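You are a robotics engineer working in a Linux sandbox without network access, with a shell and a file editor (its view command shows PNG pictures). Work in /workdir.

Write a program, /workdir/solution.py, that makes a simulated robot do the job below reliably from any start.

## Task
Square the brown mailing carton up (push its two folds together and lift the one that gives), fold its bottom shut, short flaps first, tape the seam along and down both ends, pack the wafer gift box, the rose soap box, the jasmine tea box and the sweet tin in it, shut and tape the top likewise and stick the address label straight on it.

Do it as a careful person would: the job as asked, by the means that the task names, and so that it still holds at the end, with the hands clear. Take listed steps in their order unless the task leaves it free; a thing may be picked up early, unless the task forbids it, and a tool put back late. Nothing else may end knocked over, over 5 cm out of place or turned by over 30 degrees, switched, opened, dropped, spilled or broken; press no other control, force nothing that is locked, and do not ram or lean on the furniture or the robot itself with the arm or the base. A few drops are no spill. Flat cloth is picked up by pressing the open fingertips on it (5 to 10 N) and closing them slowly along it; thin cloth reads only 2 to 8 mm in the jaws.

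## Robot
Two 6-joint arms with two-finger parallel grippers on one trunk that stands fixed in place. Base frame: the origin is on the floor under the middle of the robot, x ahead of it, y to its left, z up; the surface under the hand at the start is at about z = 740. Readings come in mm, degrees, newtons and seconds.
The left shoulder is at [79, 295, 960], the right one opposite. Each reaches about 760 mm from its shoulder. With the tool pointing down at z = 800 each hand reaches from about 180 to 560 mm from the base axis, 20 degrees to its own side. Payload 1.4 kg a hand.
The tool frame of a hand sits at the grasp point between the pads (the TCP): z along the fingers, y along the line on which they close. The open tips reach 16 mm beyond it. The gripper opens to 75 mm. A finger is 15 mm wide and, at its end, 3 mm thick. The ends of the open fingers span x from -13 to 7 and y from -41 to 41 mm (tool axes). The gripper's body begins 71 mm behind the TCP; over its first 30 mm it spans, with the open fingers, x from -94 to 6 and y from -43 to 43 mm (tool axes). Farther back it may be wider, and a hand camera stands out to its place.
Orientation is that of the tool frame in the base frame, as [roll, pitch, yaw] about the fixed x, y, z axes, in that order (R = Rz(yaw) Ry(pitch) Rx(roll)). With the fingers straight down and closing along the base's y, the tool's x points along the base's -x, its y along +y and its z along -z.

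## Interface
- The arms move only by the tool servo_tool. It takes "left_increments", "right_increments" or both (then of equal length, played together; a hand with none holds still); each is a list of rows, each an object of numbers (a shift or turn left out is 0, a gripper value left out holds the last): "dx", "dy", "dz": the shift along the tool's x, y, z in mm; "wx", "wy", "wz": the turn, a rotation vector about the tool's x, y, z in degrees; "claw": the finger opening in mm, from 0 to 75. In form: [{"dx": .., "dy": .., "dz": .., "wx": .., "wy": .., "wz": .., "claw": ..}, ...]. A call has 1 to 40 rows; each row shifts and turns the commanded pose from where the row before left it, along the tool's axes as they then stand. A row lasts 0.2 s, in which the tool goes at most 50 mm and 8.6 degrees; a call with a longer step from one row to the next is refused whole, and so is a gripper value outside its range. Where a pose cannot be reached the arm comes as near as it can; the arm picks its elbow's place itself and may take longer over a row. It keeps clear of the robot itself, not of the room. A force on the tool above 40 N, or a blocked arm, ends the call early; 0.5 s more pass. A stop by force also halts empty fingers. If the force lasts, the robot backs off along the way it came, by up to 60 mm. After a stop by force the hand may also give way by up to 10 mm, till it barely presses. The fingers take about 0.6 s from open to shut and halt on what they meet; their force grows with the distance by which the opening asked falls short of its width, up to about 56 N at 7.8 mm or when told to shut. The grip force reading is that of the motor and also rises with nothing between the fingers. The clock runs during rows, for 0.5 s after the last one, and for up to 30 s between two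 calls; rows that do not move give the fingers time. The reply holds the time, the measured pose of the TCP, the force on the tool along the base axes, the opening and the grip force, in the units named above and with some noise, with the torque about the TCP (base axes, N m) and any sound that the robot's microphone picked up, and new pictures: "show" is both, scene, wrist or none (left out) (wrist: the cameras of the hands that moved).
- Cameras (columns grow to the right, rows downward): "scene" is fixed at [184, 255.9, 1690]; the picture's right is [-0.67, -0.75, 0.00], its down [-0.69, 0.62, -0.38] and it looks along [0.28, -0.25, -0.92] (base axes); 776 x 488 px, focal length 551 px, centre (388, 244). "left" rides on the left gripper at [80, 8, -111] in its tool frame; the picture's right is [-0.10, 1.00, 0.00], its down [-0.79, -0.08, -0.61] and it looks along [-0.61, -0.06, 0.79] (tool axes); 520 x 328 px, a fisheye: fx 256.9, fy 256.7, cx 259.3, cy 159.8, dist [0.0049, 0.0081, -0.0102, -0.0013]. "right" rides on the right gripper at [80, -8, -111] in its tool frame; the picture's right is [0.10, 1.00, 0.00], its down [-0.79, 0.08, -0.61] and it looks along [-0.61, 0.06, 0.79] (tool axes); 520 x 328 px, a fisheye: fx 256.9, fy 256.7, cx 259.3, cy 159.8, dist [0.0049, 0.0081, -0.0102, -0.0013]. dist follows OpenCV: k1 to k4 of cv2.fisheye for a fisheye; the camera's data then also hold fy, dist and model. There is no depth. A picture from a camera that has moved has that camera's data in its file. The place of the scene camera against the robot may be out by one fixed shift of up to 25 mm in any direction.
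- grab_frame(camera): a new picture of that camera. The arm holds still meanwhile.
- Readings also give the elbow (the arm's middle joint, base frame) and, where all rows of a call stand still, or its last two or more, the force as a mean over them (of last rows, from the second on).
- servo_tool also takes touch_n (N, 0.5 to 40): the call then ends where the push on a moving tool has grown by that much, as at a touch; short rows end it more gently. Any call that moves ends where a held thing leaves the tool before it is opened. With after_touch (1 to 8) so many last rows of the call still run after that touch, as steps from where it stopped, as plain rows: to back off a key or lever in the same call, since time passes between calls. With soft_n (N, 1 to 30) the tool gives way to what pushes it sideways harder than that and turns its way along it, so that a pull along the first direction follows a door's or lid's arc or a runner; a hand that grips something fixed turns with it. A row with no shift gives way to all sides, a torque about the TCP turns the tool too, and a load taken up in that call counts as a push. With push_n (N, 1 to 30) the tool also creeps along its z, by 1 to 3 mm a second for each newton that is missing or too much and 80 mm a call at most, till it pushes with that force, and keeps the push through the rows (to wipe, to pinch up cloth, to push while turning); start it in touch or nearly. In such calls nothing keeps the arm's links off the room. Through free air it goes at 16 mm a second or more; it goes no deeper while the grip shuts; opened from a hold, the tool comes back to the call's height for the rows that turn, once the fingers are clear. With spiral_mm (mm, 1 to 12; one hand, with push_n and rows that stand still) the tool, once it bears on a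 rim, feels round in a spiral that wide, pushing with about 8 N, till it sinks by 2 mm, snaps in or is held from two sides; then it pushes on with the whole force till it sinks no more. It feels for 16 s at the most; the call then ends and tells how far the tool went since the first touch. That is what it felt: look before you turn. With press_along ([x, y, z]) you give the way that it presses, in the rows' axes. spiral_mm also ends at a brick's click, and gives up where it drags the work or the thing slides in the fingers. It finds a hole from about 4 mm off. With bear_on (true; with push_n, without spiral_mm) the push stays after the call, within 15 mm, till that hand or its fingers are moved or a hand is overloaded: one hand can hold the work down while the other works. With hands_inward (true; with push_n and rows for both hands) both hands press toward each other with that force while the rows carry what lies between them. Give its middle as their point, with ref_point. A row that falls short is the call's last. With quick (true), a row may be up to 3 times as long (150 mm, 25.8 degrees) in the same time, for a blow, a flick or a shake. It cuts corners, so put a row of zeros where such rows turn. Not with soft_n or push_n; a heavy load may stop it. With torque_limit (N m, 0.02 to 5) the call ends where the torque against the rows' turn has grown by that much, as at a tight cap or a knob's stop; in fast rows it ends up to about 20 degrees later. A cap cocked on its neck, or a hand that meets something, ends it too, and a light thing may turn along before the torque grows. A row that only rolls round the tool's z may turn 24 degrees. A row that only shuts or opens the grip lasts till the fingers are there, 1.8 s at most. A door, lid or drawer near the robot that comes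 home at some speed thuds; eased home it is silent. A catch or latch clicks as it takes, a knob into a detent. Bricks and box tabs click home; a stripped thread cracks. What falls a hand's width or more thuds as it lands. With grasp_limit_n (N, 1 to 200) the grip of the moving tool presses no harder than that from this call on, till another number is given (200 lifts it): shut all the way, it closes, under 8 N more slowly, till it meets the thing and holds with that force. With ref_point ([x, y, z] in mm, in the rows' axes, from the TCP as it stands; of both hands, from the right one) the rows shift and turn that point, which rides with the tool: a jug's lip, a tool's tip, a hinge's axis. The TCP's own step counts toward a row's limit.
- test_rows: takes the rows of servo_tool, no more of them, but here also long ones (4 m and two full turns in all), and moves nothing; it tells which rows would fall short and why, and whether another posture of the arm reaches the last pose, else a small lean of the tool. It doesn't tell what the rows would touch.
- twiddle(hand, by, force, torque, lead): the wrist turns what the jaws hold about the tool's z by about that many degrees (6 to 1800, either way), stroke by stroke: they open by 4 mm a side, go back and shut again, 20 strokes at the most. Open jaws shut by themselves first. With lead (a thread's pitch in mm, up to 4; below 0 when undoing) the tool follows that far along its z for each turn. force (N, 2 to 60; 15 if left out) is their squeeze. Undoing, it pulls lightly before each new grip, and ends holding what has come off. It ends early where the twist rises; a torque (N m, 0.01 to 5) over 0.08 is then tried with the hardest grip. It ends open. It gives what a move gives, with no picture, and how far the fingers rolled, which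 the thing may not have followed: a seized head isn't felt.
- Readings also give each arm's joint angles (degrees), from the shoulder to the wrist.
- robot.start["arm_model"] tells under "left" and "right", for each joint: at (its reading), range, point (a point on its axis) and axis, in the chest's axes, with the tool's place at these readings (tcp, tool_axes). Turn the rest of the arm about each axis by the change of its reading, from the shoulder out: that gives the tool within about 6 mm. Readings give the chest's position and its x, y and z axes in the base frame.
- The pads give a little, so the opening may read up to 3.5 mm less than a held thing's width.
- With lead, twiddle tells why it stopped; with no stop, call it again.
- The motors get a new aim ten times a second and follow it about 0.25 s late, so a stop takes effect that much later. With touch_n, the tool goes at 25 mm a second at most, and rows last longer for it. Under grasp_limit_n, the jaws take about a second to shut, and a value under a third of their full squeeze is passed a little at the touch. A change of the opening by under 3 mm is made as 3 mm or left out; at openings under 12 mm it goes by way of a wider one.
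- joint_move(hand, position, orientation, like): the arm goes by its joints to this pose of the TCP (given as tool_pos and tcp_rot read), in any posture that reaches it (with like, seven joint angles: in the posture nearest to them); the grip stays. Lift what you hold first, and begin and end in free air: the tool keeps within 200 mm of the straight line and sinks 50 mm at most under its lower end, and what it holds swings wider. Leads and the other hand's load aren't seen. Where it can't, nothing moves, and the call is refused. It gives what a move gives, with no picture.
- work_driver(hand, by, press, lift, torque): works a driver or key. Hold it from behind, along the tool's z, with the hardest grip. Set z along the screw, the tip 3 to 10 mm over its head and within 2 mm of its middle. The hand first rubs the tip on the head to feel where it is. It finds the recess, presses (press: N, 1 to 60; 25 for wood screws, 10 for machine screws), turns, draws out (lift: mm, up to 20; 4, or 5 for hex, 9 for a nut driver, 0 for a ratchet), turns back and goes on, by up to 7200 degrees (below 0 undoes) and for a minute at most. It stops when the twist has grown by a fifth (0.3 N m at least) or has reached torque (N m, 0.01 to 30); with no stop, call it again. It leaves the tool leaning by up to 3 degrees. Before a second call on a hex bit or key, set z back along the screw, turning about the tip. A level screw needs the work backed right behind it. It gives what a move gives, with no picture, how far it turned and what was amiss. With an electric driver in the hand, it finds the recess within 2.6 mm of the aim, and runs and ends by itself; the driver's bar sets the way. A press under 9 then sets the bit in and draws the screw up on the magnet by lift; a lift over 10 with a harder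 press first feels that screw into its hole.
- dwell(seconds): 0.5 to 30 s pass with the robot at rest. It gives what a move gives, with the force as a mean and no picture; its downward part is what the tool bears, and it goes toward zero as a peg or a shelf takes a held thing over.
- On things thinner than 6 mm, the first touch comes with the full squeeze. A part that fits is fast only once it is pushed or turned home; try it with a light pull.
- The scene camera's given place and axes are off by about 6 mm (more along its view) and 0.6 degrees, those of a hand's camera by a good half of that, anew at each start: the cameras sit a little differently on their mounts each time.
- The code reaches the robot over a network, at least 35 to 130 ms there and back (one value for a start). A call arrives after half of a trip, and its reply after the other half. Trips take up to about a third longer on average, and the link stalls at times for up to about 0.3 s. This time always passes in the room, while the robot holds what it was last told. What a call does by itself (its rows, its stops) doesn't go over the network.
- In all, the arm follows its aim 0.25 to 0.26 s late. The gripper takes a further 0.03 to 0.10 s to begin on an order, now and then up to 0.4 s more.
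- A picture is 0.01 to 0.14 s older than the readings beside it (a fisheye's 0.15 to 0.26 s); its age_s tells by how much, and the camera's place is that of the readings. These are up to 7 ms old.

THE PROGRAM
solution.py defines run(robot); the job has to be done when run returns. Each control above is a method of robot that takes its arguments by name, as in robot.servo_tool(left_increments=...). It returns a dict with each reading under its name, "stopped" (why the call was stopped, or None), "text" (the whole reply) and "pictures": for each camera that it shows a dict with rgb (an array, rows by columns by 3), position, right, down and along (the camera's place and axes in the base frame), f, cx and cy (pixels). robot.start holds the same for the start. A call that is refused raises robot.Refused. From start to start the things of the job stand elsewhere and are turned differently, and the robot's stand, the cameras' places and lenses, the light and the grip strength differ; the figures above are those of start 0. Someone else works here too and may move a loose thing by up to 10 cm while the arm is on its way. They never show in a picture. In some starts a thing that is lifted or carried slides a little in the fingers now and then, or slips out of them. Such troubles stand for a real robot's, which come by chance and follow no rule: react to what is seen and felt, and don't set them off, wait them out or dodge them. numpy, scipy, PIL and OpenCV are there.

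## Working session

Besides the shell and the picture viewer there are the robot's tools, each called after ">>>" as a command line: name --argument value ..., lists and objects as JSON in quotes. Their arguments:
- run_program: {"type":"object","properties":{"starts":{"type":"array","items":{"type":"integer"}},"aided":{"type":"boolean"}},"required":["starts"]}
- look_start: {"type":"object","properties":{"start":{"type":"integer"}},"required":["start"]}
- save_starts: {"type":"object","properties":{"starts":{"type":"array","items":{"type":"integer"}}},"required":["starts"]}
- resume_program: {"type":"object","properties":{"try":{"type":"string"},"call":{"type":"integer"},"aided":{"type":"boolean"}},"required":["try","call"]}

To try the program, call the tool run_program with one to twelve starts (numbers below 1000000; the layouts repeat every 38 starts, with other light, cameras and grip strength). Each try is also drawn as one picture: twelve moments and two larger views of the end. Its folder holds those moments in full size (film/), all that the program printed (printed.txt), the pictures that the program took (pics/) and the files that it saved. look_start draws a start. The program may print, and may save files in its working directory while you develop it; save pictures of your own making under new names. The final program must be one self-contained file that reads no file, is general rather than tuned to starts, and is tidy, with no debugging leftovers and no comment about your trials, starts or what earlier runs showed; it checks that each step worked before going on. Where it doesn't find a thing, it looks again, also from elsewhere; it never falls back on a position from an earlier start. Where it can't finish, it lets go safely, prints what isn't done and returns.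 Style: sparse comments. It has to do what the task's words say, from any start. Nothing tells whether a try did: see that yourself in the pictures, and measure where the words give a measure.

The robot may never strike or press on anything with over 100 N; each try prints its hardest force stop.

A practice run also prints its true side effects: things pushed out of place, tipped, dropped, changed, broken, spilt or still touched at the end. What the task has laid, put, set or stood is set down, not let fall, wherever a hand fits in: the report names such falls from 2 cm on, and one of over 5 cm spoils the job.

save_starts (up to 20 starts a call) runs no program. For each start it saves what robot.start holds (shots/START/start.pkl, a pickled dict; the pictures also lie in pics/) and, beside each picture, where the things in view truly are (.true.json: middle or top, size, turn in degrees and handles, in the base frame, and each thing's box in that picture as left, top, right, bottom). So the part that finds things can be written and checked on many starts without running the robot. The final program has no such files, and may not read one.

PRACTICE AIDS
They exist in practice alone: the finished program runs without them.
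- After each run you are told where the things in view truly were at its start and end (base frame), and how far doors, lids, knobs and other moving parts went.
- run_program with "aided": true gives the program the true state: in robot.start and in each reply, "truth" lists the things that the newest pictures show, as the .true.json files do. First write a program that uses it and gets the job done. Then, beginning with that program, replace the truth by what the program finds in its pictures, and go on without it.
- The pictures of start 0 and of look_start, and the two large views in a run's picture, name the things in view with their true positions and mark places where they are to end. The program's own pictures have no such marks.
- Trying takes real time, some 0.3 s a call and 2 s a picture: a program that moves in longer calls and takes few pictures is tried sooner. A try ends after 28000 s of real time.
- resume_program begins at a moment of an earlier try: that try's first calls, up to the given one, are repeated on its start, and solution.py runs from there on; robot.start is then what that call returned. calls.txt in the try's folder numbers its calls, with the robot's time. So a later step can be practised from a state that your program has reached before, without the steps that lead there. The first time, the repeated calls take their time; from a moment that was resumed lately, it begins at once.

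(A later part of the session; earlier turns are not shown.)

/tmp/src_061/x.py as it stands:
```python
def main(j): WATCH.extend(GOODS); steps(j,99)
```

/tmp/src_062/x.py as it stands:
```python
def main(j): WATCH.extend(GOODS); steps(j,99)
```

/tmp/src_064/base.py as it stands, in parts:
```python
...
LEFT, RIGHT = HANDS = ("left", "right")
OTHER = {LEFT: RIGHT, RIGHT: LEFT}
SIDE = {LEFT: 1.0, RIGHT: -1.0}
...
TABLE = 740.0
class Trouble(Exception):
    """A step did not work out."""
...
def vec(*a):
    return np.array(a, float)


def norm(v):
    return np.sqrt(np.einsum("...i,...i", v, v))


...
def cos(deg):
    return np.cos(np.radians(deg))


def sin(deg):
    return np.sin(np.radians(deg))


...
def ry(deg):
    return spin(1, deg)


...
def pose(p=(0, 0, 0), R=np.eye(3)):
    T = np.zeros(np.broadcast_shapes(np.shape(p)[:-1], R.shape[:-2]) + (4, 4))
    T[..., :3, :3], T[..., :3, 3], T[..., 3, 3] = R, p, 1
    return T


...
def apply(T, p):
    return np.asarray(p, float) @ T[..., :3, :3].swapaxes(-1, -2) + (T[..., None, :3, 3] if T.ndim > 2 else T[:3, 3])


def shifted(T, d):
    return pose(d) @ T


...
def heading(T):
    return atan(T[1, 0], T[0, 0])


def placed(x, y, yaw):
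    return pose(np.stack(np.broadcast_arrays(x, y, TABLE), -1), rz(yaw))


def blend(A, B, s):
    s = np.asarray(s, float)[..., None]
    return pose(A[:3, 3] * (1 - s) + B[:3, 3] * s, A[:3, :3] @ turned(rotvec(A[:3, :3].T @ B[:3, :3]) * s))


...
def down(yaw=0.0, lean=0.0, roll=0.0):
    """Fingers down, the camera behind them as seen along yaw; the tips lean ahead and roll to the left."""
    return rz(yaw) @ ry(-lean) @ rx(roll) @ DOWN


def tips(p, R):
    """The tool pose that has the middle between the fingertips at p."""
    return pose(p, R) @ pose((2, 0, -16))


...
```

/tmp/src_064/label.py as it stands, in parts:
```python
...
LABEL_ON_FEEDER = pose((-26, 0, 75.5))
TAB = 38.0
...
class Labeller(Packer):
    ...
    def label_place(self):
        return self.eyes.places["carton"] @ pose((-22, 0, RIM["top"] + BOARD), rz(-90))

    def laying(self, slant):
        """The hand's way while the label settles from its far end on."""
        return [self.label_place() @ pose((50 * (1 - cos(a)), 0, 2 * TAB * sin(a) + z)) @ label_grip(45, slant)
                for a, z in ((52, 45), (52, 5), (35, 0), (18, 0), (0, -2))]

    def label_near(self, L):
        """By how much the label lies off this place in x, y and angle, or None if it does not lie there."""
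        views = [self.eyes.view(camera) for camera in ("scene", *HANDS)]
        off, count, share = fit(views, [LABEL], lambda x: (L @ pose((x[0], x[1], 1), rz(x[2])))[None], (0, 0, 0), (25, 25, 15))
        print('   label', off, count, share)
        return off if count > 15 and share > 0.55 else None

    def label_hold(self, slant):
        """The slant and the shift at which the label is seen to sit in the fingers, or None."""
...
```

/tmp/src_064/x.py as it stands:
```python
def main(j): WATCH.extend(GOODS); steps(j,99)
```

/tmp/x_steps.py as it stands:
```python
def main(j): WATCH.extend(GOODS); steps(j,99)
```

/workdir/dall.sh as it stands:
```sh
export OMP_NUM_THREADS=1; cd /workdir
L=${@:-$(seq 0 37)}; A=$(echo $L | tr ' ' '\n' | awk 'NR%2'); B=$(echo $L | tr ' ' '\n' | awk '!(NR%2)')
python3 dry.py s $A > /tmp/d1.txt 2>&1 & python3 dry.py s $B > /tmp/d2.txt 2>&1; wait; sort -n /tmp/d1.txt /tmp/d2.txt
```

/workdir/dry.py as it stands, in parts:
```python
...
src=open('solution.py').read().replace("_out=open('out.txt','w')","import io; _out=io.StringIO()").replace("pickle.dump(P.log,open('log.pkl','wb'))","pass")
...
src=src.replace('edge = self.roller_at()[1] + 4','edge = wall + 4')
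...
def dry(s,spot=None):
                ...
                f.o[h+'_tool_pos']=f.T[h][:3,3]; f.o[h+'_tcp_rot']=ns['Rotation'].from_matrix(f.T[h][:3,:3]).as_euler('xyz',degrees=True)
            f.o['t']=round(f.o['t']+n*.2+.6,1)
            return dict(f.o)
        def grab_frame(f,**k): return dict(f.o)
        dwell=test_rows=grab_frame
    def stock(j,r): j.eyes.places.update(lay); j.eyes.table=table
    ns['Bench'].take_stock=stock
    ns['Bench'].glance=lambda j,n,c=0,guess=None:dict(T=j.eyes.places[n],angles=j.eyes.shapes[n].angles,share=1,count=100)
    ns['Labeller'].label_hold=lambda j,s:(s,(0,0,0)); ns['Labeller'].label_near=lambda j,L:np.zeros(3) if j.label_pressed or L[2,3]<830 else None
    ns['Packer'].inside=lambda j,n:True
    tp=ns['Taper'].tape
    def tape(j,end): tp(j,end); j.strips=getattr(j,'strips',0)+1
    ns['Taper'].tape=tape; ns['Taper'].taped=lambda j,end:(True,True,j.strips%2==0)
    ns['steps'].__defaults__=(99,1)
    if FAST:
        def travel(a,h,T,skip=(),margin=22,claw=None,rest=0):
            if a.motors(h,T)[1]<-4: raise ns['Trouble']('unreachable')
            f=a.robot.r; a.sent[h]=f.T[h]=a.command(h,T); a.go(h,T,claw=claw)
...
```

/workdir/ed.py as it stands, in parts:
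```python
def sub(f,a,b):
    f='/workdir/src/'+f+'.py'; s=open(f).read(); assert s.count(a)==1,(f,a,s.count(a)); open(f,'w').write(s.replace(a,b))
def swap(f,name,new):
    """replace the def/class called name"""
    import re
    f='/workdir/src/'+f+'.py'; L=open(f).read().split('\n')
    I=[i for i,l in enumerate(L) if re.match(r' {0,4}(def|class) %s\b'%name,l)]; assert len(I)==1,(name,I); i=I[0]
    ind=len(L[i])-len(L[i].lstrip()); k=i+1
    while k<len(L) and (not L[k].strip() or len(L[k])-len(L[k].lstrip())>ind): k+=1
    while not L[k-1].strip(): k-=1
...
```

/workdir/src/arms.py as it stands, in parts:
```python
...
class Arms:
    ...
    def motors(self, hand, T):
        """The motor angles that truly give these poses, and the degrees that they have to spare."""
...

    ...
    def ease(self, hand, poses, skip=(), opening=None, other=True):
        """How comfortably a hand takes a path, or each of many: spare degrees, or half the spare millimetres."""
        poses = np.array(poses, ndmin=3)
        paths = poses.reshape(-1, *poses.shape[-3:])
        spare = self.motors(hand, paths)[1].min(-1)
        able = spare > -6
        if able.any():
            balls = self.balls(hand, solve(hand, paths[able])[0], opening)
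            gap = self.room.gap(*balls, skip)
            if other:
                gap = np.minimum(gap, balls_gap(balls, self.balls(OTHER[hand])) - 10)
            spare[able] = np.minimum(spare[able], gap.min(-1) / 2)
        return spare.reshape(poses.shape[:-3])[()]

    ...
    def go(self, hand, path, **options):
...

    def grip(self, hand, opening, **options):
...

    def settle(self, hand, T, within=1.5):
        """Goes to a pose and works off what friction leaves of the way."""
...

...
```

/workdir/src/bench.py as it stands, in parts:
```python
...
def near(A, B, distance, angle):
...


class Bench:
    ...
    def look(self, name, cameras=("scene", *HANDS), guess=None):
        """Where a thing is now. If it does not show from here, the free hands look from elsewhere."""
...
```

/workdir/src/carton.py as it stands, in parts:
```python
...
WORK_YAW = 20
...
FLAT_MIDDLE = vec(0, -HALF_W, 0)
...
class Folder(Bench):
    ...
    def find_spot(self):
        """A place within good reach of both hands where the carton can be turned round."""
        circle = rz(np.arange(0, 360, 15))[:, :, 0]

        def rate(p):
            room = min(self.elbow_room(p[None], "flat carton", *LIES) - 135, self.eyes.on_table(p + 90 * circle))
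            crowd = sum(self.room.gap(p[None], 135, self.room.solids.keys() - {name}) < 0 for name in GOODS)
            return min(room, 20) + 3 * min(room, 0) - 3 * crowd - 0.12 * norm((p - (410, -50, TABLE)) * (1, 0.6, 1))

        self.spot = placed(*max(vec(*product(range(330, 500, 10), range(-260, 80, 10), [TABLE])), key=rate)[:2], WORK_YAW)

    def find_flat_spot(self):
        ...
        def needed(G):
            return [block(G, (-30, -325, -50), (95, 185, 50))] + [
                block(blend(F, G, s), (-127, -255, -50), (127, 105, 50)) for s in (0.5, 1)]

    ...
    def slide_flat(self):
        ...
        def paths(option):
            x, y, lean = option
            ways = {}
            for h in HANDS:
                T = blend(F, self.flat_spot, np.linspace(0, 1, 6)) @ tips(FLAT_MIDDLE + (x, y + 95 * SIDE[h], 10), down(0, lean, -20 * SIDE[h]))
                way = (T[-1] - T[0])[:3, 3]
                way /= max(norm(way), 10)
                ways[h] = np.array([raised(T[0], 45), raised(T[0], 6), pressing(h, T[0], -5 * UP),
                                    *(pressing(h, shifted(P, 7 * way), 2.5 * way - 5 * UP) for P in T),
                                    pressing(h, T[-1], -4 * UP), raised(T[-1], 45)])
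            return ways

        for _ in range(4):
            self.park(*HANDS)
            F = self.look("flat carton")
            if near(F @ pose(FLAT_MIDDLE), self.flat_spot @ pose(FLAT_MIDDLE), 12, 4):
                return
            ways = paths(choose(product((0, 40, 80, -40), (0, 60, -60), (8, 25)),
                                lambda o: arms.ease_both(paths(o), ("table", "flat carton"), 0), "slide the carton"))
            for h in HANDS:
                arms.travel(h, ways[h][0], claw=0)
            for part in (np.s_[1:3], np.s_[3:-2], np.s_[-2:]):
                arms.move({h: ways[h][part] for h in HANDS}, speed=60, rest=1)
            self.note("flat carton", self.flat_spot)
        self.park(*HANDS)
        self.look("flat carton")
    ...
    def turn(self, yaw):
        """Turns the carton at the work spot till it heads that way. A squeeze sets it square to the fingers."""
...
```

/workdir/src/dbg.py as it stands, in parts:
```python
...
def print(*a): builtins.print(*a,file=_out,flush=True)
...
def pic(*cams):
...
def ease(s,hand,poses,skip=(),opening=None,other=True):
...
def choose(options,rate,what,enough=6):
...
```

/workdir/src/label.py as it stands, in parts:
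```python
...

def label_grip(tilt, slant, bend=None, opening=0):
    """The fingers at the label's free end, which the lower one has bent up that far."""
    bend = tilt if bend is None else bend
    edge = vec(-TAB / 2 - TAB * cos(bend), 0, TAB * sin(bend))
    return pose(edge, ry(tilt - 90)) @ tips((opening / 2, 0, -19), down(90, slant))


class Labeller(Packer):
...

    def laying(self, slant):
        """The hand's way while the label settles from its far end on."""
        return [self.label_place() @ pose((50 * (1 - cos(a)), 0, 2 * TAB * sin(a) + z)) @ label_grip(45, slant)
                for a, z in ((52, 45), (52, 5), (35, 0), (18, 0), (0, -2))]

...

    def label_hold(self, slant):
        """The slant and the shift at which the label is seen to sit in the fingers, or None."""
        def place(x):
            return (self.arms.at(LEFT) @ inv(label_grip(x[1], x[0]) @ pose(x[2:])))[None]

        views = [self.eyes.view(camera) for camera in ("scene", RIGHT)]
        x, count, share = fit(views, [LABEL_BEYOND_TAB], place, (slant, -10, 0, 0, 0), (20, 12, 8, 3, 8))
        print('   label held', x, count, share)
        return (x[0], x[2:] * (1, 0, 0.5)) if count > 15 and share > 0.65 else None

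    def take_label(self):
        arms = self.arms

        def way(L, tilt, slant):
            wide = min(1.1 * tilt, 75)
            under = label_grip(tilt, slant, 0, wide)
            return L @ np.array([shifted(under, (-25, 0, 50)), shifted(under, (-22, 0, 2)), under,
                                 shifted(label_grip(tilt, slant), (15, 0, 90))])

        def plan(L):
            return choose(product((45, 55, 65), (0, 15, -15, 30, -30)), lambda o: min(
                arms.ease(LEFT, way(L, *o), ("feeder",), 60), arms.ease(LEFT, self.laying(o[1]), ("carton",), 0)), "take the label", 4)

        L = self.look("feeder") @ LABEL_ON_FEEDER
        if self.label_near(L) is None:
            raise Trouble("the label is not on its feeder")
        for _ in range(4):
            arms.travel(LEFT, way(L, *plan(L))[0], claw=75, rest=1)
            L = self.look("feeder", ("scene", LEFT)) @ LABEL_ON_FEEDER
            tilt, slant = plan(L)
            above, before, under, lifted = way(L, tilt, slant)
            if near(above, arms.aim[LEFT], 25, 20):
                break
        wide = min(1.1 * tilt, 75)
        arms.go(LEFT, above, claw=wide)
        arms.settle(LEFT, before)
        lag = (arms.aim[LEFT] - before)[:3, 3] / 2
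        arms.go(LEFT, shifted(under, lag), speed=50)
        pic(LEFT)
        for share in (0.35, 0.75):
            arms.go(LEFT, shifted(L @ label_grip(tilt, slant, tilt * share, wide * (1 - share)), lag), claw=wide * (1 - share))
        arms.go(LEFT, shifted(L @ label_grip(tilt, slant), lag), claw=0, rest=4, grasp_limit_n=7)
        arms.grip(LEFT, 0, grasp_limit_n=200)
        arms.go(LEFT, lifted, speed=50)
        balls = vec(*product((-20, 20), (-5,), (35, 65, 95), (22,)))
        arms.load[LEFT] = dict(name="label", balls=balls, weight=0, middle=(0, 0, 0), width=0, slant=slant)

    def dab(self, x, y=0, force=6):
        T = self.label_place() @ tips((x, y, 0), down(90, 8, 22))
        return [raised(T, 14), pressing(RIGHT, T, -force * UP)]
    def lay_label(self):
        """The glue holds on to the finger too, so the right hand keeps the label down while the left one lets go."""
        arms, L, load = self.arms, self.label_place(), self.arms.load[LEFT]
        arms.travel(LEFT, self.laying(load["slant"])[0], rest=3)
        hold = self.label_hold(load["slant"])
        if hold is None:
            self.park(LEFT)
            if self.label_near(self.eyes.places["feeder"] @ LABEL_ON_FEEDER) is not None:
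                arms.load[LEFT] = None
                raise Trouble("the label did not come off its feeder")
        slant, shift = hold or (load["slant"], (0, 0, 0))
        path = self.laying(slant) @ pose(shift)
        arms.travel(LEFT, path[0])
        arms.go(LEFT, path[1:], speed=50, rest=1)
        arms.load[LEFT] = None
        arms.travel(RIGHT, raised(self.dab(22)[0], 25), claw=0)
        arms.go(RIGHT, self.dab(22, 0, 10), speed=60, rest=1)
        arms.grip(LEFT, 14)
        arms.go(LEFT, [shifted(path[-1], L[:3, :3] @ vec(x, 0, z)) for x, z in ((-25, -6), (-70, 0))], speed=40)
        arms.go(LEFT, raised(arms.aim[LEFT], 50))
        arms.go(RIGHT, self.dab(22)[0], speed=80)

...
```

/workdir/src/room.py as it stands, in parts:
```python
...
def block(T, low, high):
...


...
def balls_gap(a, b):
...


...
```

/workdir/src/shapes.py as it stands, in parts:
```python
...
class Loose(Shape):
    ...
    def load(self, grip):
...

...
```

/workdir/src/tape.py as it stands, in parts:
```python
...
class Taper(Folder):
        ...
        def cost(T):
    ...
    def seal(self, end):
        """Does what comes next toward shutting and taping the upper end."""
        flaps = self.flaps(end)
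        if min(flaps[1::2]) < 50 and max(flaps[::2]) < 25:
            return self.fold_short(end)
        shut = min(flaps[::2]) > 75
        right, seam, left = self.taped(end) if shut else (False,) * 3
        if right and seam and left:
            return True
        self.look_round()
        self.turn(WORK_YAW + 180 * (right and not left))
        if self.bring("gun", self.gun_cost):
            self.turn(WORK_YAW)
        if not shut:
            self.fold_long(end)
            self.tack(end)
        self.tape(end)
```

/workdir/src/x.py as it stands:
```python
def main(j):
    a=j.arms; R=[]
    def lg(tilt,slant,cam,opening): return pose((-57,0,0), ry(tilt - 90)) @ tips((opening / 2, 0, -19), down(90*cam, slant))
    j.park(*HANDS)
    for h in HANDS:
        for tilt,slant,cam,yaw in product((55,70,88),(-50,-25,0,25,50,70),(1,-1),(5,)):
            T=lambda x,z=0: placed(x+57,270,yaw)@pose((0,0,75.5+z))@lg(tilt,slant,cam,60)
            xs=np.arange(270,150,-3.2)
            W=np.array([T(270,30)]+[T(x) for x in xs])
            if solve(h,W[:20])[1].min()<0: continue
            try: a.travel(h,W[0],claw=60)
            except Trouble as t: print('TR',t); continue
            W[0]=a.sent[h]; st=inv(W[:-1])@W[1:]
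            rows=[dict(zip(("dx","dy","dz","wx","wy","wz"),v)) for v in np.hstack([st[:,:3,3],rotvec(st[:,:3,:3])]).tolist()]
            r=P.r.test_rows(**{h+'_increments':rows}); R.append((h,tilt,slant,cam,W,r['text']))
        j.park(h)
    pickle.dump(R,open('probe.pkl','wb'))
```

View /workdir/v/a.png

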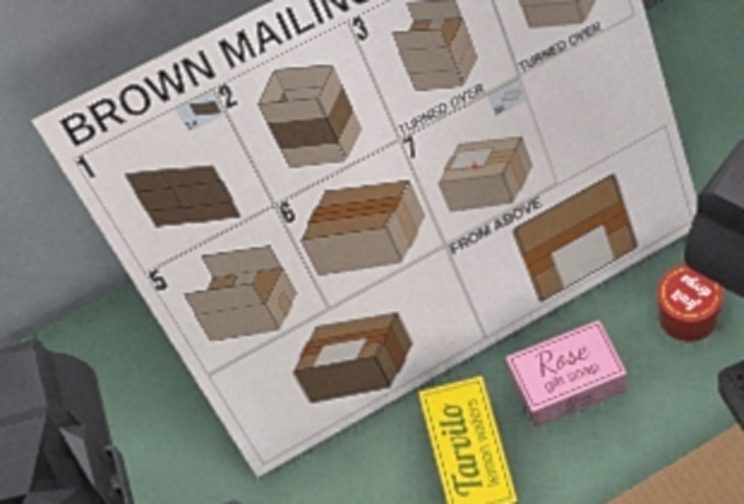

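```bash
cd /workdir && export OMP_NUM_THREADS=1 && cp -r src /tmp/src_067 && cat > /tmp/e.py <<'E'
from ed import *
swap('label','label_grip','''
def label_grip(tilt, slant, side, bend=None, opening=0):
    """The fingers at the label's free end, which the lower one has bent up that far; the camera is on the given side."""
    bend = tilt if bend is None else bend
    edge = vec(-TAB / 2 - TAB * cos(bend), 0, TAB * sin(bend))
    return pose(edge, ry(tilt - 90)) @ tips((opening / 2, 0, -19), down(90 * side, slant))
''')
sub('label','def laying(self, slant):','def laying(self, slant, side):')
sub('label','@ label_grip(45, slant)','@ label_grip(45, slant, side)')
sub('label','def label_hold(self, slant):','def label_hold(self, slant, side):')
sub('label','label_grip(x[1], x[0]) @','label_grip(x[1], x[0], side) @')
swap('label','take_label','''
    def take_label(self):
        arms = self.arms

        def way(L, tilt, *hold):
            under, along = label_grip(tilt, *hold, 0, 1.1 * tilt), vec(-cos(tilt), 0, sin(tilt))
            entry = pose([(-22, 0, 60), 24 * along - (9, 0, 0), 7 * along - (9, 0, 0), (0, 0, 0)]) @ under
            return L @ np.array([*entry, shifted(label_grip(tilt, *hold), (15, 0, 90))])

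        def plan(L):
            def rate(option):
                return min(arms.ease(LEFT, way(L, *option), ("feeder",), 1.1 * option[0]),
                           arms.ease(LEFT, self.laying(*option[1:]), ("carton",), 0))

            return choose(product((45, 55, 65), (0, 15, -15, 30, -30, -42), (1, -1)), rate, "take the label", 4)

        L = self.look("feeder") @ LABEL_ON_FEEDER
        if self.label_near(L) is None:
            raise Trouble("the label is not on its feeder")
        for _ in range(4):
            tilt, *hold = plan(L)
            wide = 1.1 * tilt
            arms.travel(LEFT, way(L, tilt, *hold)[0], claw=wide, rest=1)
            L = self.look("feeder", ("scene", LEFT)) @ LABEL_ON_FEEDER
            above, before, *under, lifted = way(L, tilt, *hold)
            if near(above, arms.aim[LEFT], 25, 20):
                break
        arms.settle(LEFT, before)
        lag = (arms.aim[LEFT] - before)[:3, 3] * 0.7
        arms.go(LEFT, shifted(np.array(under), lag), speed=50)
        pic(LEFT)
        for share in (0.35, 0.75):
            arms.go(LEFT, shifted(L @ label_grip(tilt, *hold, tilt * share, wide * (1 - share)), lag), claw=wide * (1 - share))
        arms.go(LEFT, shifted(L @ label_grip(tilt, *hold), lag), claw=0, rest=4, grasp_limit_n=7)
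        arms.grip(LEFT, 0, grasp_limit_n=200)
        arms.go(LEFT, lifted, speed=50)
        balls = vec(*product((-20, 20), (-5 * hold[1],), (35, 65, 95), (22,)))
        arms.load[LEFT] = dict(name="label", balls=balls, weight=0, middle=(0, 0, 0), width=0, hold=hold)
''')
sub('label','''        arms, L, load = self.arms, self.label_place(), self.arms.load[LEFT]
        arms.travel(LEFT, self.laying(load["slant"])[0], rest=3)
        hold = self.label_hold(load["slant"])
''','''        arms, L, (slant, side) = self.arms, self.label_place(), self.arms.load[LEFT]["hold"]
        arms.travel(LEFT, self.laying(slant, side)[0], rest=3)
        hold = self.label_hold(slant, side)
''')
sub('label','hold or (load["slant"], (0, 0, 0))','hold or (slant, (0, 0, 0))')
sub('label','self.laying(slant) @ pose(shift)','self.laying(slant, side) @ pose(shift)')
sub('label','self.turn(WORK_YAW)','self.turn(WORK_YAW + 11)')
sub('arms','''                gap = np.minimum(gap, balls_gap(balls, self.balls(OTHER[hand])) - 10)
''','''                as_read = self.balls(hand, motors[able], opening)
                gap = np.min([gap, self.room.gap(*as_read, self.room.solids.keys() - {"robot"}) + 2,
                              balls_gap(balls, self.balls(OTHER[hand])) - 10], 0)
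''')
sub('arms','''        spare = self.motors(hand, paths)[1].min(-1)
''','''        motors, spare = self.motors(hand, paths)
        spare = spare.min(-1)
''')
E
python3 - < /tmp/e.py; cp /tmp/x_steps.py src/x.py; python3 xb.py; FAST=1 python3 dry.py 18 | head -12 | cut -c1-170;  FAST=1 python3 dry.py 20 | grep -v "^===" | head -20| cut -c1-170; FAST=1 python3 dry.py 3 | head -8| cut -c1-170; python3 - <<'E'
import cv2,numpy as np
a=[cv2.imread(f'shots/{s}/pics/000_scene.png') for s in (3,20)]
a=[cv2.resize(i,(560,352)) for i in a]
cv2.imwrite('v/a.png',np.hstack(a))
E
```

```text
=== 0 survey [] done at call 4
   chose slide the carton 15.4 (0 0 8) (1, 0.0s)
=== 1 make_room [] done at call 11
   chose get at the folds -5.0 {'left': (30, 16, 0), 'right': (30, 22, 0)} (5, 0.1s)
      ease left -4: spare 49 at 1 [-20  51  84  38 104 -21]; feeder -9 at [ 0 10]; other 999
      ease right 17: spare 26 at 2 [-1 36 84 60 52 -1]; gun 35 at [ 0 21]; other 999
=== TROUBLE in square_up: no room or reach to get at the folds [choose/choose] at call 11
=== end at call 11
spot [440. -50.]
['#11 park/travel r t 23.0 [ 291 -420  986] e [1 0 1] F [-1.   0.1  0. ] op 75.0']
   shift gun right  cost 0.2 [ 209 -505] -23 -> [ 205 -595] -8 z [ 0.2  0.  -1. ]
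   chose slide the carton 3.2 (80 60 25) (24, 0.2s)
   chose get at the folds 3.4 {'left': (30, 16, 0), 'right': (30, 16, 15)} (5, 0.1s)
level {'left': np.float64(-13.86432316067237), 'right': np.float64(-9.16658976032511)} gave 135.33989932814148
   chose stand the carton up 7.0 (0 45 45 left) (14, 0.0s)
   chose fold the short flaps -8.8 20 (6, 0.0s)
      ease left -9: spare -9 at 0 [-70  38  46  95  50 -91]; carton's inside -50 at [ 5 14]; other 999
      ease right 27: spare 28 at 2 [  3  -4 110  58  71 -15]; carton's inside -50 at [5 3]; other 999
spot [ 340. -160.]
['#45 park/travel l t 76.2 [291 420 986] e [1 0 1] F [-0.1  0.  -0.3] op 75.0']
=== 0 survey [] done at call 4
   shift jasmine tea box right  cost 0.3 [475 -54] 59 -> [ 345 -525] 59 z [ 0.2  0.  -1. ]
   chose slide the carton -6.3 (80 0 25) (24, 0.2s)
      ease left 7: spare 7 at 0 [-52  68  40  44 107  -5]; robot 14 at [ 2 35]; other 999
      ease right -6: spare -6 at 2 [-27  -6 180 -19  80  17]; robot -55 at [ 3 26]; other 999
=== TROUBLE in make_room: no room or reach to slide the carton [slide_flat/choose/choose] at call 15
=== end at call 15
spot [ 380. -110.]
```

View /workdir/v/a.png

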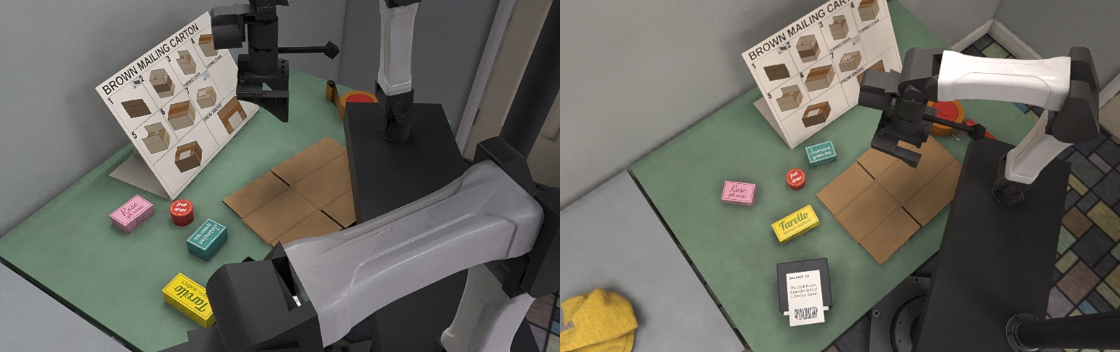

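```bash
cd /workdir && export OMP_NUM_THREADS=1 && cat > /tmp/e.py <<'E'
from ed import *
sub('carton','block(G, (-30, -325, -50), (95, 185, 50))','block(G, (-30, -325, -50), (100, 210, 50))')
sub('carton','x, y, lean = option','x, (y, spread), lean = option')
sub('carton','y + 95 * SIDE[h]','y + spread * SIDE[h]')
sub('carton','product((0, 40, 80, -40), (0, 60, -60), (8, 25))','product((0, 40, 80, -40, 105), ((0, 95), (60, 95), (-60, 95), (90, 70)), (8, 25))')
sub('carton','min(room, 20) + 3 * min(room, 0) - 3 * crowd - 0.12 * norm((p - (410, -50, TABLE)) * (1, 0.6, 1))','min(room, 20) + 3 * min(room, 0) - 3 * crowd - np.abs(p[:2] - (410, -50)) @ (0.2, 0.08)')
E
python3 - < /tmp/e.py; python3 xb.py; time FAST=1 sh dall.sh 2 3 6 15 18 20 22 33 34 37 12 25
```

```text
2 spot [410. -50.] steps 13 |   take the label -1.1 (65 -42 -1)  |  ease left -1: spare 17 at 4 [-47 11 124 70 48 19]; robot -2 at [ 1 17 | TypeError: dry.<locals>.<lambda>() |
3 spot [410. -90.] steps 1 |   slide the carton -6.3 (80 (0 95) |  ease left -2: spare 7 at 0 [-52 68 40 44 107 -5]; feeder -4 at [ 8 26 |  ease right -6: spare -6 at 2 [-27 -6 180 -19 80 17]; robot -55 at [ 3 | === TROUBLE in make_room: no room or reach to slide the carton [slide_ |
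6 spot [410. -50.] steps 13 | TypeError: dry.<locals>.<lambda>() |
12 spot [440. -70.] steps 13 |   turn the carton 1.5 (0.184974658 |  shift jasmine tea box right drag cost 8.4 [675 2] -38 -> [625 105] -3 | TypeError: dry.<locals>.<lambda>() |
15 spot [430. -50.] steps 13 |  shift rose soap box left drag cost 5.9 [696 52] 82 -> [590 70] 82 z [ | TypeError: dry.<locals>.<lambda>() |
18 spot [440. -50.] steps 13 |  shift jasmine tea box left drag cost 5.9 [709 78] -91 -> [590 105] -9 | TypeError: dry.<locals>.<lambda>() |
20 spot [ 410. -170.] steps 4 |   stand the carton up 1.8 (0 45 58 |   fold the short flaps -8.0 30 (6, |  ease left -8: spare -8 at 1 [-59 55 23 94 60 -78]; carton's inside -4 | === TROUBLE in seal: no room or reach to fold the short flaps [fold_sh |
22 spot [410. -50.] steps 13 |   take the label 0.6 (65 -42 -1) ( | TypeError: dry.<locals>.<lambda>() |
25 spot [410. -70.] steps 13 | TypeError: dry.<locals>.<lambda>() |
33 spot [420. -70.] steps 13 |  shift wafer gift box left drag cost 6.6 [750 189] 110 -> [660 105] 11 | TypeError: dry.<locals>.<lambda>() |
34 spot [410. -50.] steps 13 | TypeError: dry.<locals>.<lambda>() |
37 spot [410. -60.] steps 13 |   take the label -6.2 (55 0 1) (36 |  ease left -6: spare -6 at 1 [ -1 -93 173 65 84 -97]; robot -32 at [2  | === TROUBLE in label: no room or reach to take the label [take_label/p |
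real	2m52.012s
user	4m20.467s
sys	0m4.412s
```

```bash
cd /workdir && export OMP_NUM_THREADS=1 && sed -i "s/label_hold=lambda j,s:/label_hold=lambda j,s,c:/" dry.py && cat > /tmp/p.py <<'E'
import dry,re
for s,spots in ((20,[(370,-150,20),(350,-130,20),(400,-165,0),(400,-165,-10),(370,-150,0)]),):
    for sp in spots:
        t=dry.dry(s,sp).split('\n')
        print(s,sp,sum(l.startswith('===') and ' done ' in l for l in t),*dict.fromkeys([re.sub(r'\s+',' ',l).replace('chose','')[:90 if 'ease' in l or 'TR' in l else 34]+' |' for l in t if re.search(r'^DRY|TROUBLE|Error|^      ease \w+ -|chose [a-z ]+ (-|[012]\.)',l)]),flush=True)
E
FAST=1 python3 - < /tmp/p.py & cat > /tmp/q.py <<'E'
import dry,re
dry.src=dry.src.replace("LOUD=[]","LOUD=['slide the carton']").replace("        self.reserved = needed(self.flat_spot)","        self.reserved = needed(self.flat_spot); print('flat spot',apply(self.flat_spot,FLAT_MIDDLE),heading(self.flat_spot),cost(self.flat_spot))")
t=dry.dry(3).split('\n')
print([l for l in t if 'flat spot' in l])
E=[l for l in t if 'ease' in l]
for i in (22,23,38,39): print(E[2*i][:120]); print(E[2*i+1][:120])
E
FAST=1 python3 - < /tmp/q.py > /tmp/q.txt; wait; cat /tmp/q.txt
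```

```text
20 (370, -150, 20) 16   stand the carton up 1.8 (0 45 58 |   fold the short flaps -3.3 30 (6, |  ease left -3: spare -3 at 0 [-70 36 53 90 40 -90]; carton's inside -47 at [ 5 16]; other  |
20 (350, -130, 20) 16   stand the carton up 1.8 (0 45 58 |   fold the short flaps -1.0 25 (6, |  ease left -1: spare -1 at 0 [-70 29 62 87 45 -90]; carton's inside -48 at [ 5 14]; other  |
20 (400, -165, 0) 16   stand the carton up -3.5 (20 35  |  ease left -3: spare -3 at 9 [-37 58 23 54 133 32]; robot -2 at [ 1 16]; other 999 |
20 (400, -165, -10) 3   stand the carton up -26.6 (20 25 |  ease right -27: spare -27 at 3 [-65 -15 161 85 29 142]; robot -41 at [ 4 30]; other 999 | === TROUBLE in stand_up: no room or reach to stand the carton up [choose/choose] at call 4 |
20 (370, -150, 0) 16   stand the carton up 1.8 (0 45 58 |
['flat spot [ 375. -150.  740.] -8.0 140.6038867923396']
      ease left -44: spare -44 at 0 [-46  76  23  71 110   0]; robot 3 at [ 3 35]; other 999
      ease right 1: spare 21 at 2 [ -3  13 153  -3  82  43]; robot 2 at [ 2 26]; other 999
      ease left -9: spare 8 at 0 [-46  68  40  46 110   0]; feeder -18 at [ 7 26]; other 999
      ease right -12: spare 9 at 2 [  7   9 164 -20  97  47]; robot -24 at [ 2 26]; other 999
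      ease left -61: spare -61 at 0 [-46  77  23  71 110   0]; robot 3 at [ 3 35]; other 999
      ease right 10: spare 25 at 2 [ -7  16 148  -1  81  39]; robot 19 at [ 2 26]; other 999
      ease left -10: spare -10 at 0 [-46  76  23  54 110   0]; feeder -13 at [ 8 26]; other 999
      ease right -4: spare 13 at 2 [  1  11 161 -19  94  42]; robot -7 at [ 2 26]; other 999
```

```bash
cd /workdir && export OMP_NUM_THREADS=1 && cat > /tmp/e.py <<'E'
from ed import *
sub('carton','x, (y, spread), lean = option','x, (y, spread), leans = option')
sub('carton','''            for h in HANDS:
                T = blend(F, self.flat_spot''','''            for h, lean in zip(HANDS, leans):
                T = blend(F, self.flat_spot''')
sub('carton','(90, 70)), (8, 25))','(90, 70)), ((8, 8), (25, 25), (18, -5)))')
sub('carton','min(room, 20) + 3 * min(room, 0) - 3 * crowd - np.abs(p[:2] - (410, -50)) @ (0.2, 0.08)','min(room, 12) + 3 * min(room, 0) - 3 * crowd - 0.12 * norm((p[:2] - (410, -50)) * (1, 0.6)) - 0.2 * stretch')
sub('carton','''            crowd = sum(self.room.gap(p''','''            stretch = max(norm(p[:2] - (60, 300)) - 545, 0)
            crowd = sum(self.room.gap(p''')
sub('carton','''        self.spot = placed(*max(vec(*product(range(330, 500, 10), range(-260, 80, 10), [TABLE])), key=rate)[:2], WORK_YAW)
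''','''        x, y, _ = max(vec(*product(range(330, 500, 10), range(-260, 80, 10), [TABLE])), key=rate)
        self.spot = placed(x, y, np.interp(y, (-150, -80), (0, WORK_YAW)))
''')
E
python3 - < /tmp/e.py; python3 xb.py; time FAST=1 sh dall.sh 2 3 20 22 12 34
```

```text
2 spot [410. -50.] steps 16 |   take the label -1.1 (65 -42 -1)  |  ease left -1: spare 17 at 4 [-47 11 124 70 48 19]; robot -2 at [ 1 17 |
3 spot [ 380. -100.] steps 16 |   slide the carton -1.3 (40 (90 70 |  ease left -1: spare 14 at 0 [-46 63 48 50 110 0]; feeder -3 at [ 8 26 |
12 spot [430. -80.] steps 16 |  shift jasmine tea box right drag cost 7.8 [675 2] -38 -> [625 105] -3 |
20 spot [ 340. -160.] steps 16 |   stand the carton up 1.8 (0 45 58 |
22 spot [410. -50.] steps 16 |   take the label 0.6 (65 -42 -1) ( |
34 spot [410. -50.] steps 16 |
real	1m47.520s
user	2m49.656s
sys	0m3.755s
```

```bash
cd /workdir && export OMP_NUM_THREADS=1 && cat ts.py | head -30; (python3 ts.py 64.8 64.7 64.14 64.16 64.2 47.3 > /tmp/t1.txt 2>&1 & python3 ts.py 64.4 64.15 63.9 63.10 63.11 47.20 > /tmp/t2.txt 2>&1; wait); cat /tmp/t1.txt /tmp/t2.txt | cut -c1-220 | head -40
```

```text
from dev import *
import time
class Fake:
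    def __init__(s,L): s.start=L[0]
def truth(L):
    T={t['name']:t for r in L if r for t in r.get('truth') or []}
    def P(n,d=0): t=T[n]; return placed(*(t.get('centre') or t['top'])[:2],t['yaw']+d)
    o={n:P(n) for n in GOODS if n in T}
    o['flat carton']=P('brown mailing carton inside',90)@pose((45,0,0))
    for n,k,d in(('gun','red tape gun',0),('feeder','label feeder',90),('leaflet','carton leaflet',90)):
        if k in T:o[n]=P(k,d)
    return o
def stock(run):
    L=load(run); j=Job(Fake(L)); j.arms.reading=L[4]; t=time.process_time()
    j.take_stock(L[1:5]); tr=truth(L[:5])
    print(run,'%.1fs'%(time.process_time()-t),*['%s %s'%(h[0],j.arms.flaws[h][1]) for h in HANDS])
    print('   ',*['%s %s %.1f;'%(n[:5],(j.eyes.places[n]-T)[:2,3],wrap(heading(j.eyes.places[n])-heading(T),180)*(n!='sweet tin')) if n in j.eyes.places else n+' MISSING;' for n,T in tr.items()],[n for n in j.eyes.places if n not in tr])
    return j,L
def show(j,L,views,name='a',scale=1,cols=3):
    e=j.eyes; names=list(e.places); parts=[p for n in names for p in e.shapes[n].parts]
    poses=np.vstack([e.places[n]@e.shapes[n].arrange(e.shapes[n].angles) for n in names])
    ims=[cv2.resize(overlay(v,parts,poses,None,1),(520,328)) for v in views]
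    cv2.imwrite(f'v/{name}.png',mont(ims,cols,scale))
if __name__=='__main__':
    for r in sys.argv[1:]:
        j,L=stock(r)
        show(j,L,[j.eyes.view('scene',L[4])]+[j.eyes.view(h,r) for r in L[1:5] for h in HANDS],scale=.9)
   flat carton [(159, 0.88, 57, 0)] [350  56] -12 []
   flat carton [(1181, 0.87, 367, 0)] [348  64] -12 []
   feeder [(598, 0.93, 204, 0)] [400 276] 8 []
   leaflet [(673, 0.82, 239, 0)] [ 751 -155] -9 []
   gun [(484, 0.78, 188, 0)] [ 350 -393] -12 []
   wafer gift box [(443, 0.95, 331, 0)] [564 224] 35 []
   rose soap box [(321, 0.88, 337, 0)] [ 531 -237] 1 []
   jasmine tea box [(435, 0.92, 422, 0)] [538  -4] 42 []
   sweet tin [(225, 0.93, 349, 0)] [ 598 -145] 0 []
64.8 23.4s l [ 0.   0.3 -0.8  0.9  0.1 -0.3] r [ 0.1  0.  -1.4 -0.7 -0.6  3. ]
    wafer [2.  2.1] -0.2; rose  [2.  0.3] -0.0; jasmi [1.9 1.1] 0.4; sweet [2.4 1.3] -0.0; flat  [ 1.1 -0.2] -0.3; gun [2. 3.] -0.6; feede [2.5 1.3] -0.0; ['leaflet']
   flat carton [(167, 0.88, 56, 0)] [406 -79] -8 []
   flat carton [(1135, 0.91, 349, 0)] [398 -48] -8 []
   feeder [(617, 0.83, 226, 0)] [402 174] -29 []
   leaflet [(675, 0.86, 259, 0)] [ 759 -324] -9 []
   gun [(671, 0.9, 210, 0)] [ 395 -456] -6 []
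   wafer gift box [(380, 0.96, 300, 0)] [745 193] 32 []
   rose soap box [(156, 0.92, 158, 0)] [746  67] 63 []
   jasmine tea box [(207, 0.85, 239, 0), (74, 0.35, 221, 0)] [666  -2] -12 []
   sweet tin [(213, 0.88, 353, 0)] [ 588 -123] 0 []
64.7 23.5s l [-0.2  1.1  0.  -2.3 -0.   0.7] r [ 0.4 -1.  -0.8  1.6  1.5 -0.3]
    wafer [ 5.6 -3.7] -0.0; rose  [ 4.1 -4.8] -0.6; jasmi [ 3.1 -4.7] -1.0; sweet [ 2.5 -3.7] -0.0; flat  [ 2.1 -1.3] -0.6; gun [-0.4  0.7] -1.1; feede [ 3.9 -2.2] -0.8; ['leaflet']
   flat carton [(136, 0.72, 53, 0)] [437   0] -13 []
   flat carton [(1219, 0.89, 359, 0)] [437   4] -13 []
   feeder [(517, 0.91, 191, 0)] [321 367] 17 []
   leaflet [(591, 0.84, 220, 0)] [823  97] 10 []
   gun [(867, 0.88, 264, 0)] [ 587 -256] 4 []
   wafer gift box [(363, 0.94, 268, 0)] [448 328] -88 []
   rose soap box [(312, 0.95, 292, 0)] [621  56] 70 []
   jasmine tea box [(348, 0.94, 331, 0)] [624 339] -66 []
   sweet tin [(104, 0.93, 184, 0), (24, 0.31, 201, 0), (20, 0.21, 203, 0)] [692 -81] 0 []
64.14 23.9s l [-0.1  0.4  0.7  1.   1.9  0.6] r [ 0.3  0.  -0.5  1.5  0.4  1.6]
    wafer [ 3.8 -0.4] 0.1; rose  [ 2.1 -2.4] -0.8; jasmi [ 3.6 -1.8] -0.1; sweet [ 1.9 -3.3] -0.0; flat  [ 1.6 -1.4] -0.5; gun [-0.3  0.9] -1.4; feede [4.5 0.7] -0.3; ['leaflet']
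   flat carton [(142, 0.77, 58, 0)] [409 -18] 6 []
   flat carton [(1228, 0.91, 382, 0)] [403 -42] 5 []
   feeder [(620, 0.89, 219, 0)] [314 266] -2 []
   leaflet [(693, 0.82, 275, 0)] [807 -64] 1 []
   gun [(677, 0.82, 223, 0)] [ 490 -424] 8 []
   wafer gift box [(441, 0.97, 320, 0)] [488 169] -56 []
   rose soap box [(410, 0.94, 399, 0)] [605 -63] 11 []
```

```bash
cd /workdir && grep -h -A1 "^[0-9][0-9]\.[0-9]* " /tmp/t1.txt /tmp/t2.txt | grep -v "^--" | tail -18 | cut -c1-200
```

```text
64.16 23.9s l [ 0.  -0.6 -1.7 -1.4  1.1 -0.1] r [ 0.1 -0.3 -2.5  1.  -0.3  4. ]
    wafer [6.  0.8] 0.4; rose  [ 5.7 -0. ] -0.5; jasmi [ 6.2 -0.2] -0.0; sweet [ 5.3 -0.4] 0.0; flat  [4.7 0.9] 0.2; gun [4.2 2.9] -0.9; feede [5.1 1. ] 0.1; ['leaflet']
64.2 24.7s l [ 0.1  0.6 -0.8  2.   0.5  3.6] r [ 0.   0.  -1.6  1.2 -0.5 -0.9]
    wafer [ 2.5 -2.6] -0.1; rose  [ 3.  -2.4] -0.2; jasmi [ 3.  -2.5] -0.3; sweet [ 3.3 -2.5] -0.0; flat  [ 1.9 -3.2] -0.2; gun [1.9 0. ] -0.9; feede [ 1.9 -1.6] -0.2; ['leaflet']
47.3 24.0s l [ 0.6 -0.1  0.1  0.1  2.   1.9] r [-0.2 -0.7 -1.6  2.7  0.5 -0.2]
    wafer [3.7 0.2] -0.7; rose  [ 2.4 -1.8] -0.9; jasmi [ 2.6 -0.1] -0.3; sweet [ 2.2 -0.4] 0.0; flat  [-0.   0.2] -1.1; gun MISSING; feede [4.3 1.2] -0.3; leafl [ 2.2 -2.1] -0.1; []
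64.4 23.5s l [ 0.6 -0.3 -0.1  1.3  1.4 -0. ] r [-0.3  0.5 -0.8  0.1 -2.2 -3. ]
    wafer [2.6 2.5] -0.1; rose  [1.5 2.4] 0.9; jasmi [2.  2.4] 0.5; sweet [2.  1.8] -0.0; flat  [1.  1.2] 0.1; gun [-0.5  4.2] -0.8; feede [2.6 2.3] -0.6; ['leaflet']
64.15 24.1s l [ 0.3 -0.3  0.2  0.9  2.2  0.2] r [-0.3 -0.2 -0.7  3.5 -2.1  2.7]
    wafer [2.8 3.1] -0.5; rose  [1.9 2.4] -0.6; jasmi [2.2 2.3] -0.8; sweet [1.7 2. ] -0.0; flat  [1.6 3.7] -0.2; gun [0.5 4.2] -1.2; feede [3.5 4.1] 0.1; ['leaflet']
63.9 23.2s l [-0.4  1.  -0.2 -1.4 -2.3  3. ] r [ 0.5  0.2 -0.1  3.9  1.   1.1]
    wafer [1.7 2.8] -0.1; rose  [0.7 2.8] 0.7; jasmi [1.3 2.4] -0.1; sweet [0.6 2.8] 0.0; flat  [-0.3  2.9] -0.1; gun [0.2 6. ] -0.4; feede [1.4 3.9] 0.3; ['leaflet']
63.10 23.5s l [-0.1  0.4 -0.8  4.5 -0.2 -1.1] r [-0.2  0.1 -0.4  1.6 -0.1 -1.8]
    wafer [ 2.6 -2. ] 0.6; rose  [ 1.3 -2.4] 0.1; jasmi [ 1.7 -1.9] 0.4; sweet [ 2. -2.] 0.0; flat  [ 1.3 -2. ] -0.5; gun [2.  1.5] -0.3; feede [ 2.2 -1.9] -0.3; ['leaflet']
63.11 23.5s l [ 0.   0.5  0.1  0.9 -0.3 -1.9] r [ 0.3 -0.5 -2.5 -0.4  0.2  0.2]
    wafer [3.7 2.1] 0.3; rose  [2.3 1.7] -0.5; jasmi [4.  0.9] 0.1; sweet [1.8 1.3] 0.0; flat  [2.2 2.3] -0.6; gun [0.4 4.9] -1.1; feede [3.5 2.4] -0.1; ['leaflet']
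47.20 22.6s l [ 0.2 -0.1 -0.3  0.5  0.4  4.2] r [ 0.  -1.  -1.5  4.1  0.7  3. ]
    wafer [ 2.3 -2. ] -0.5; rose  [ 3. -2.] -1.6; jasmi [ 1.6 -2.1] -0.2; sweet [ 2.3 -2.7] -0.0; flat  [ 0.5 -2.4] -0.4; gun [2.  2.6] -1.7; feede [ 2.8 -1. ] -0.0; leafl [ 3.1 -3.5] -0.4; []
```

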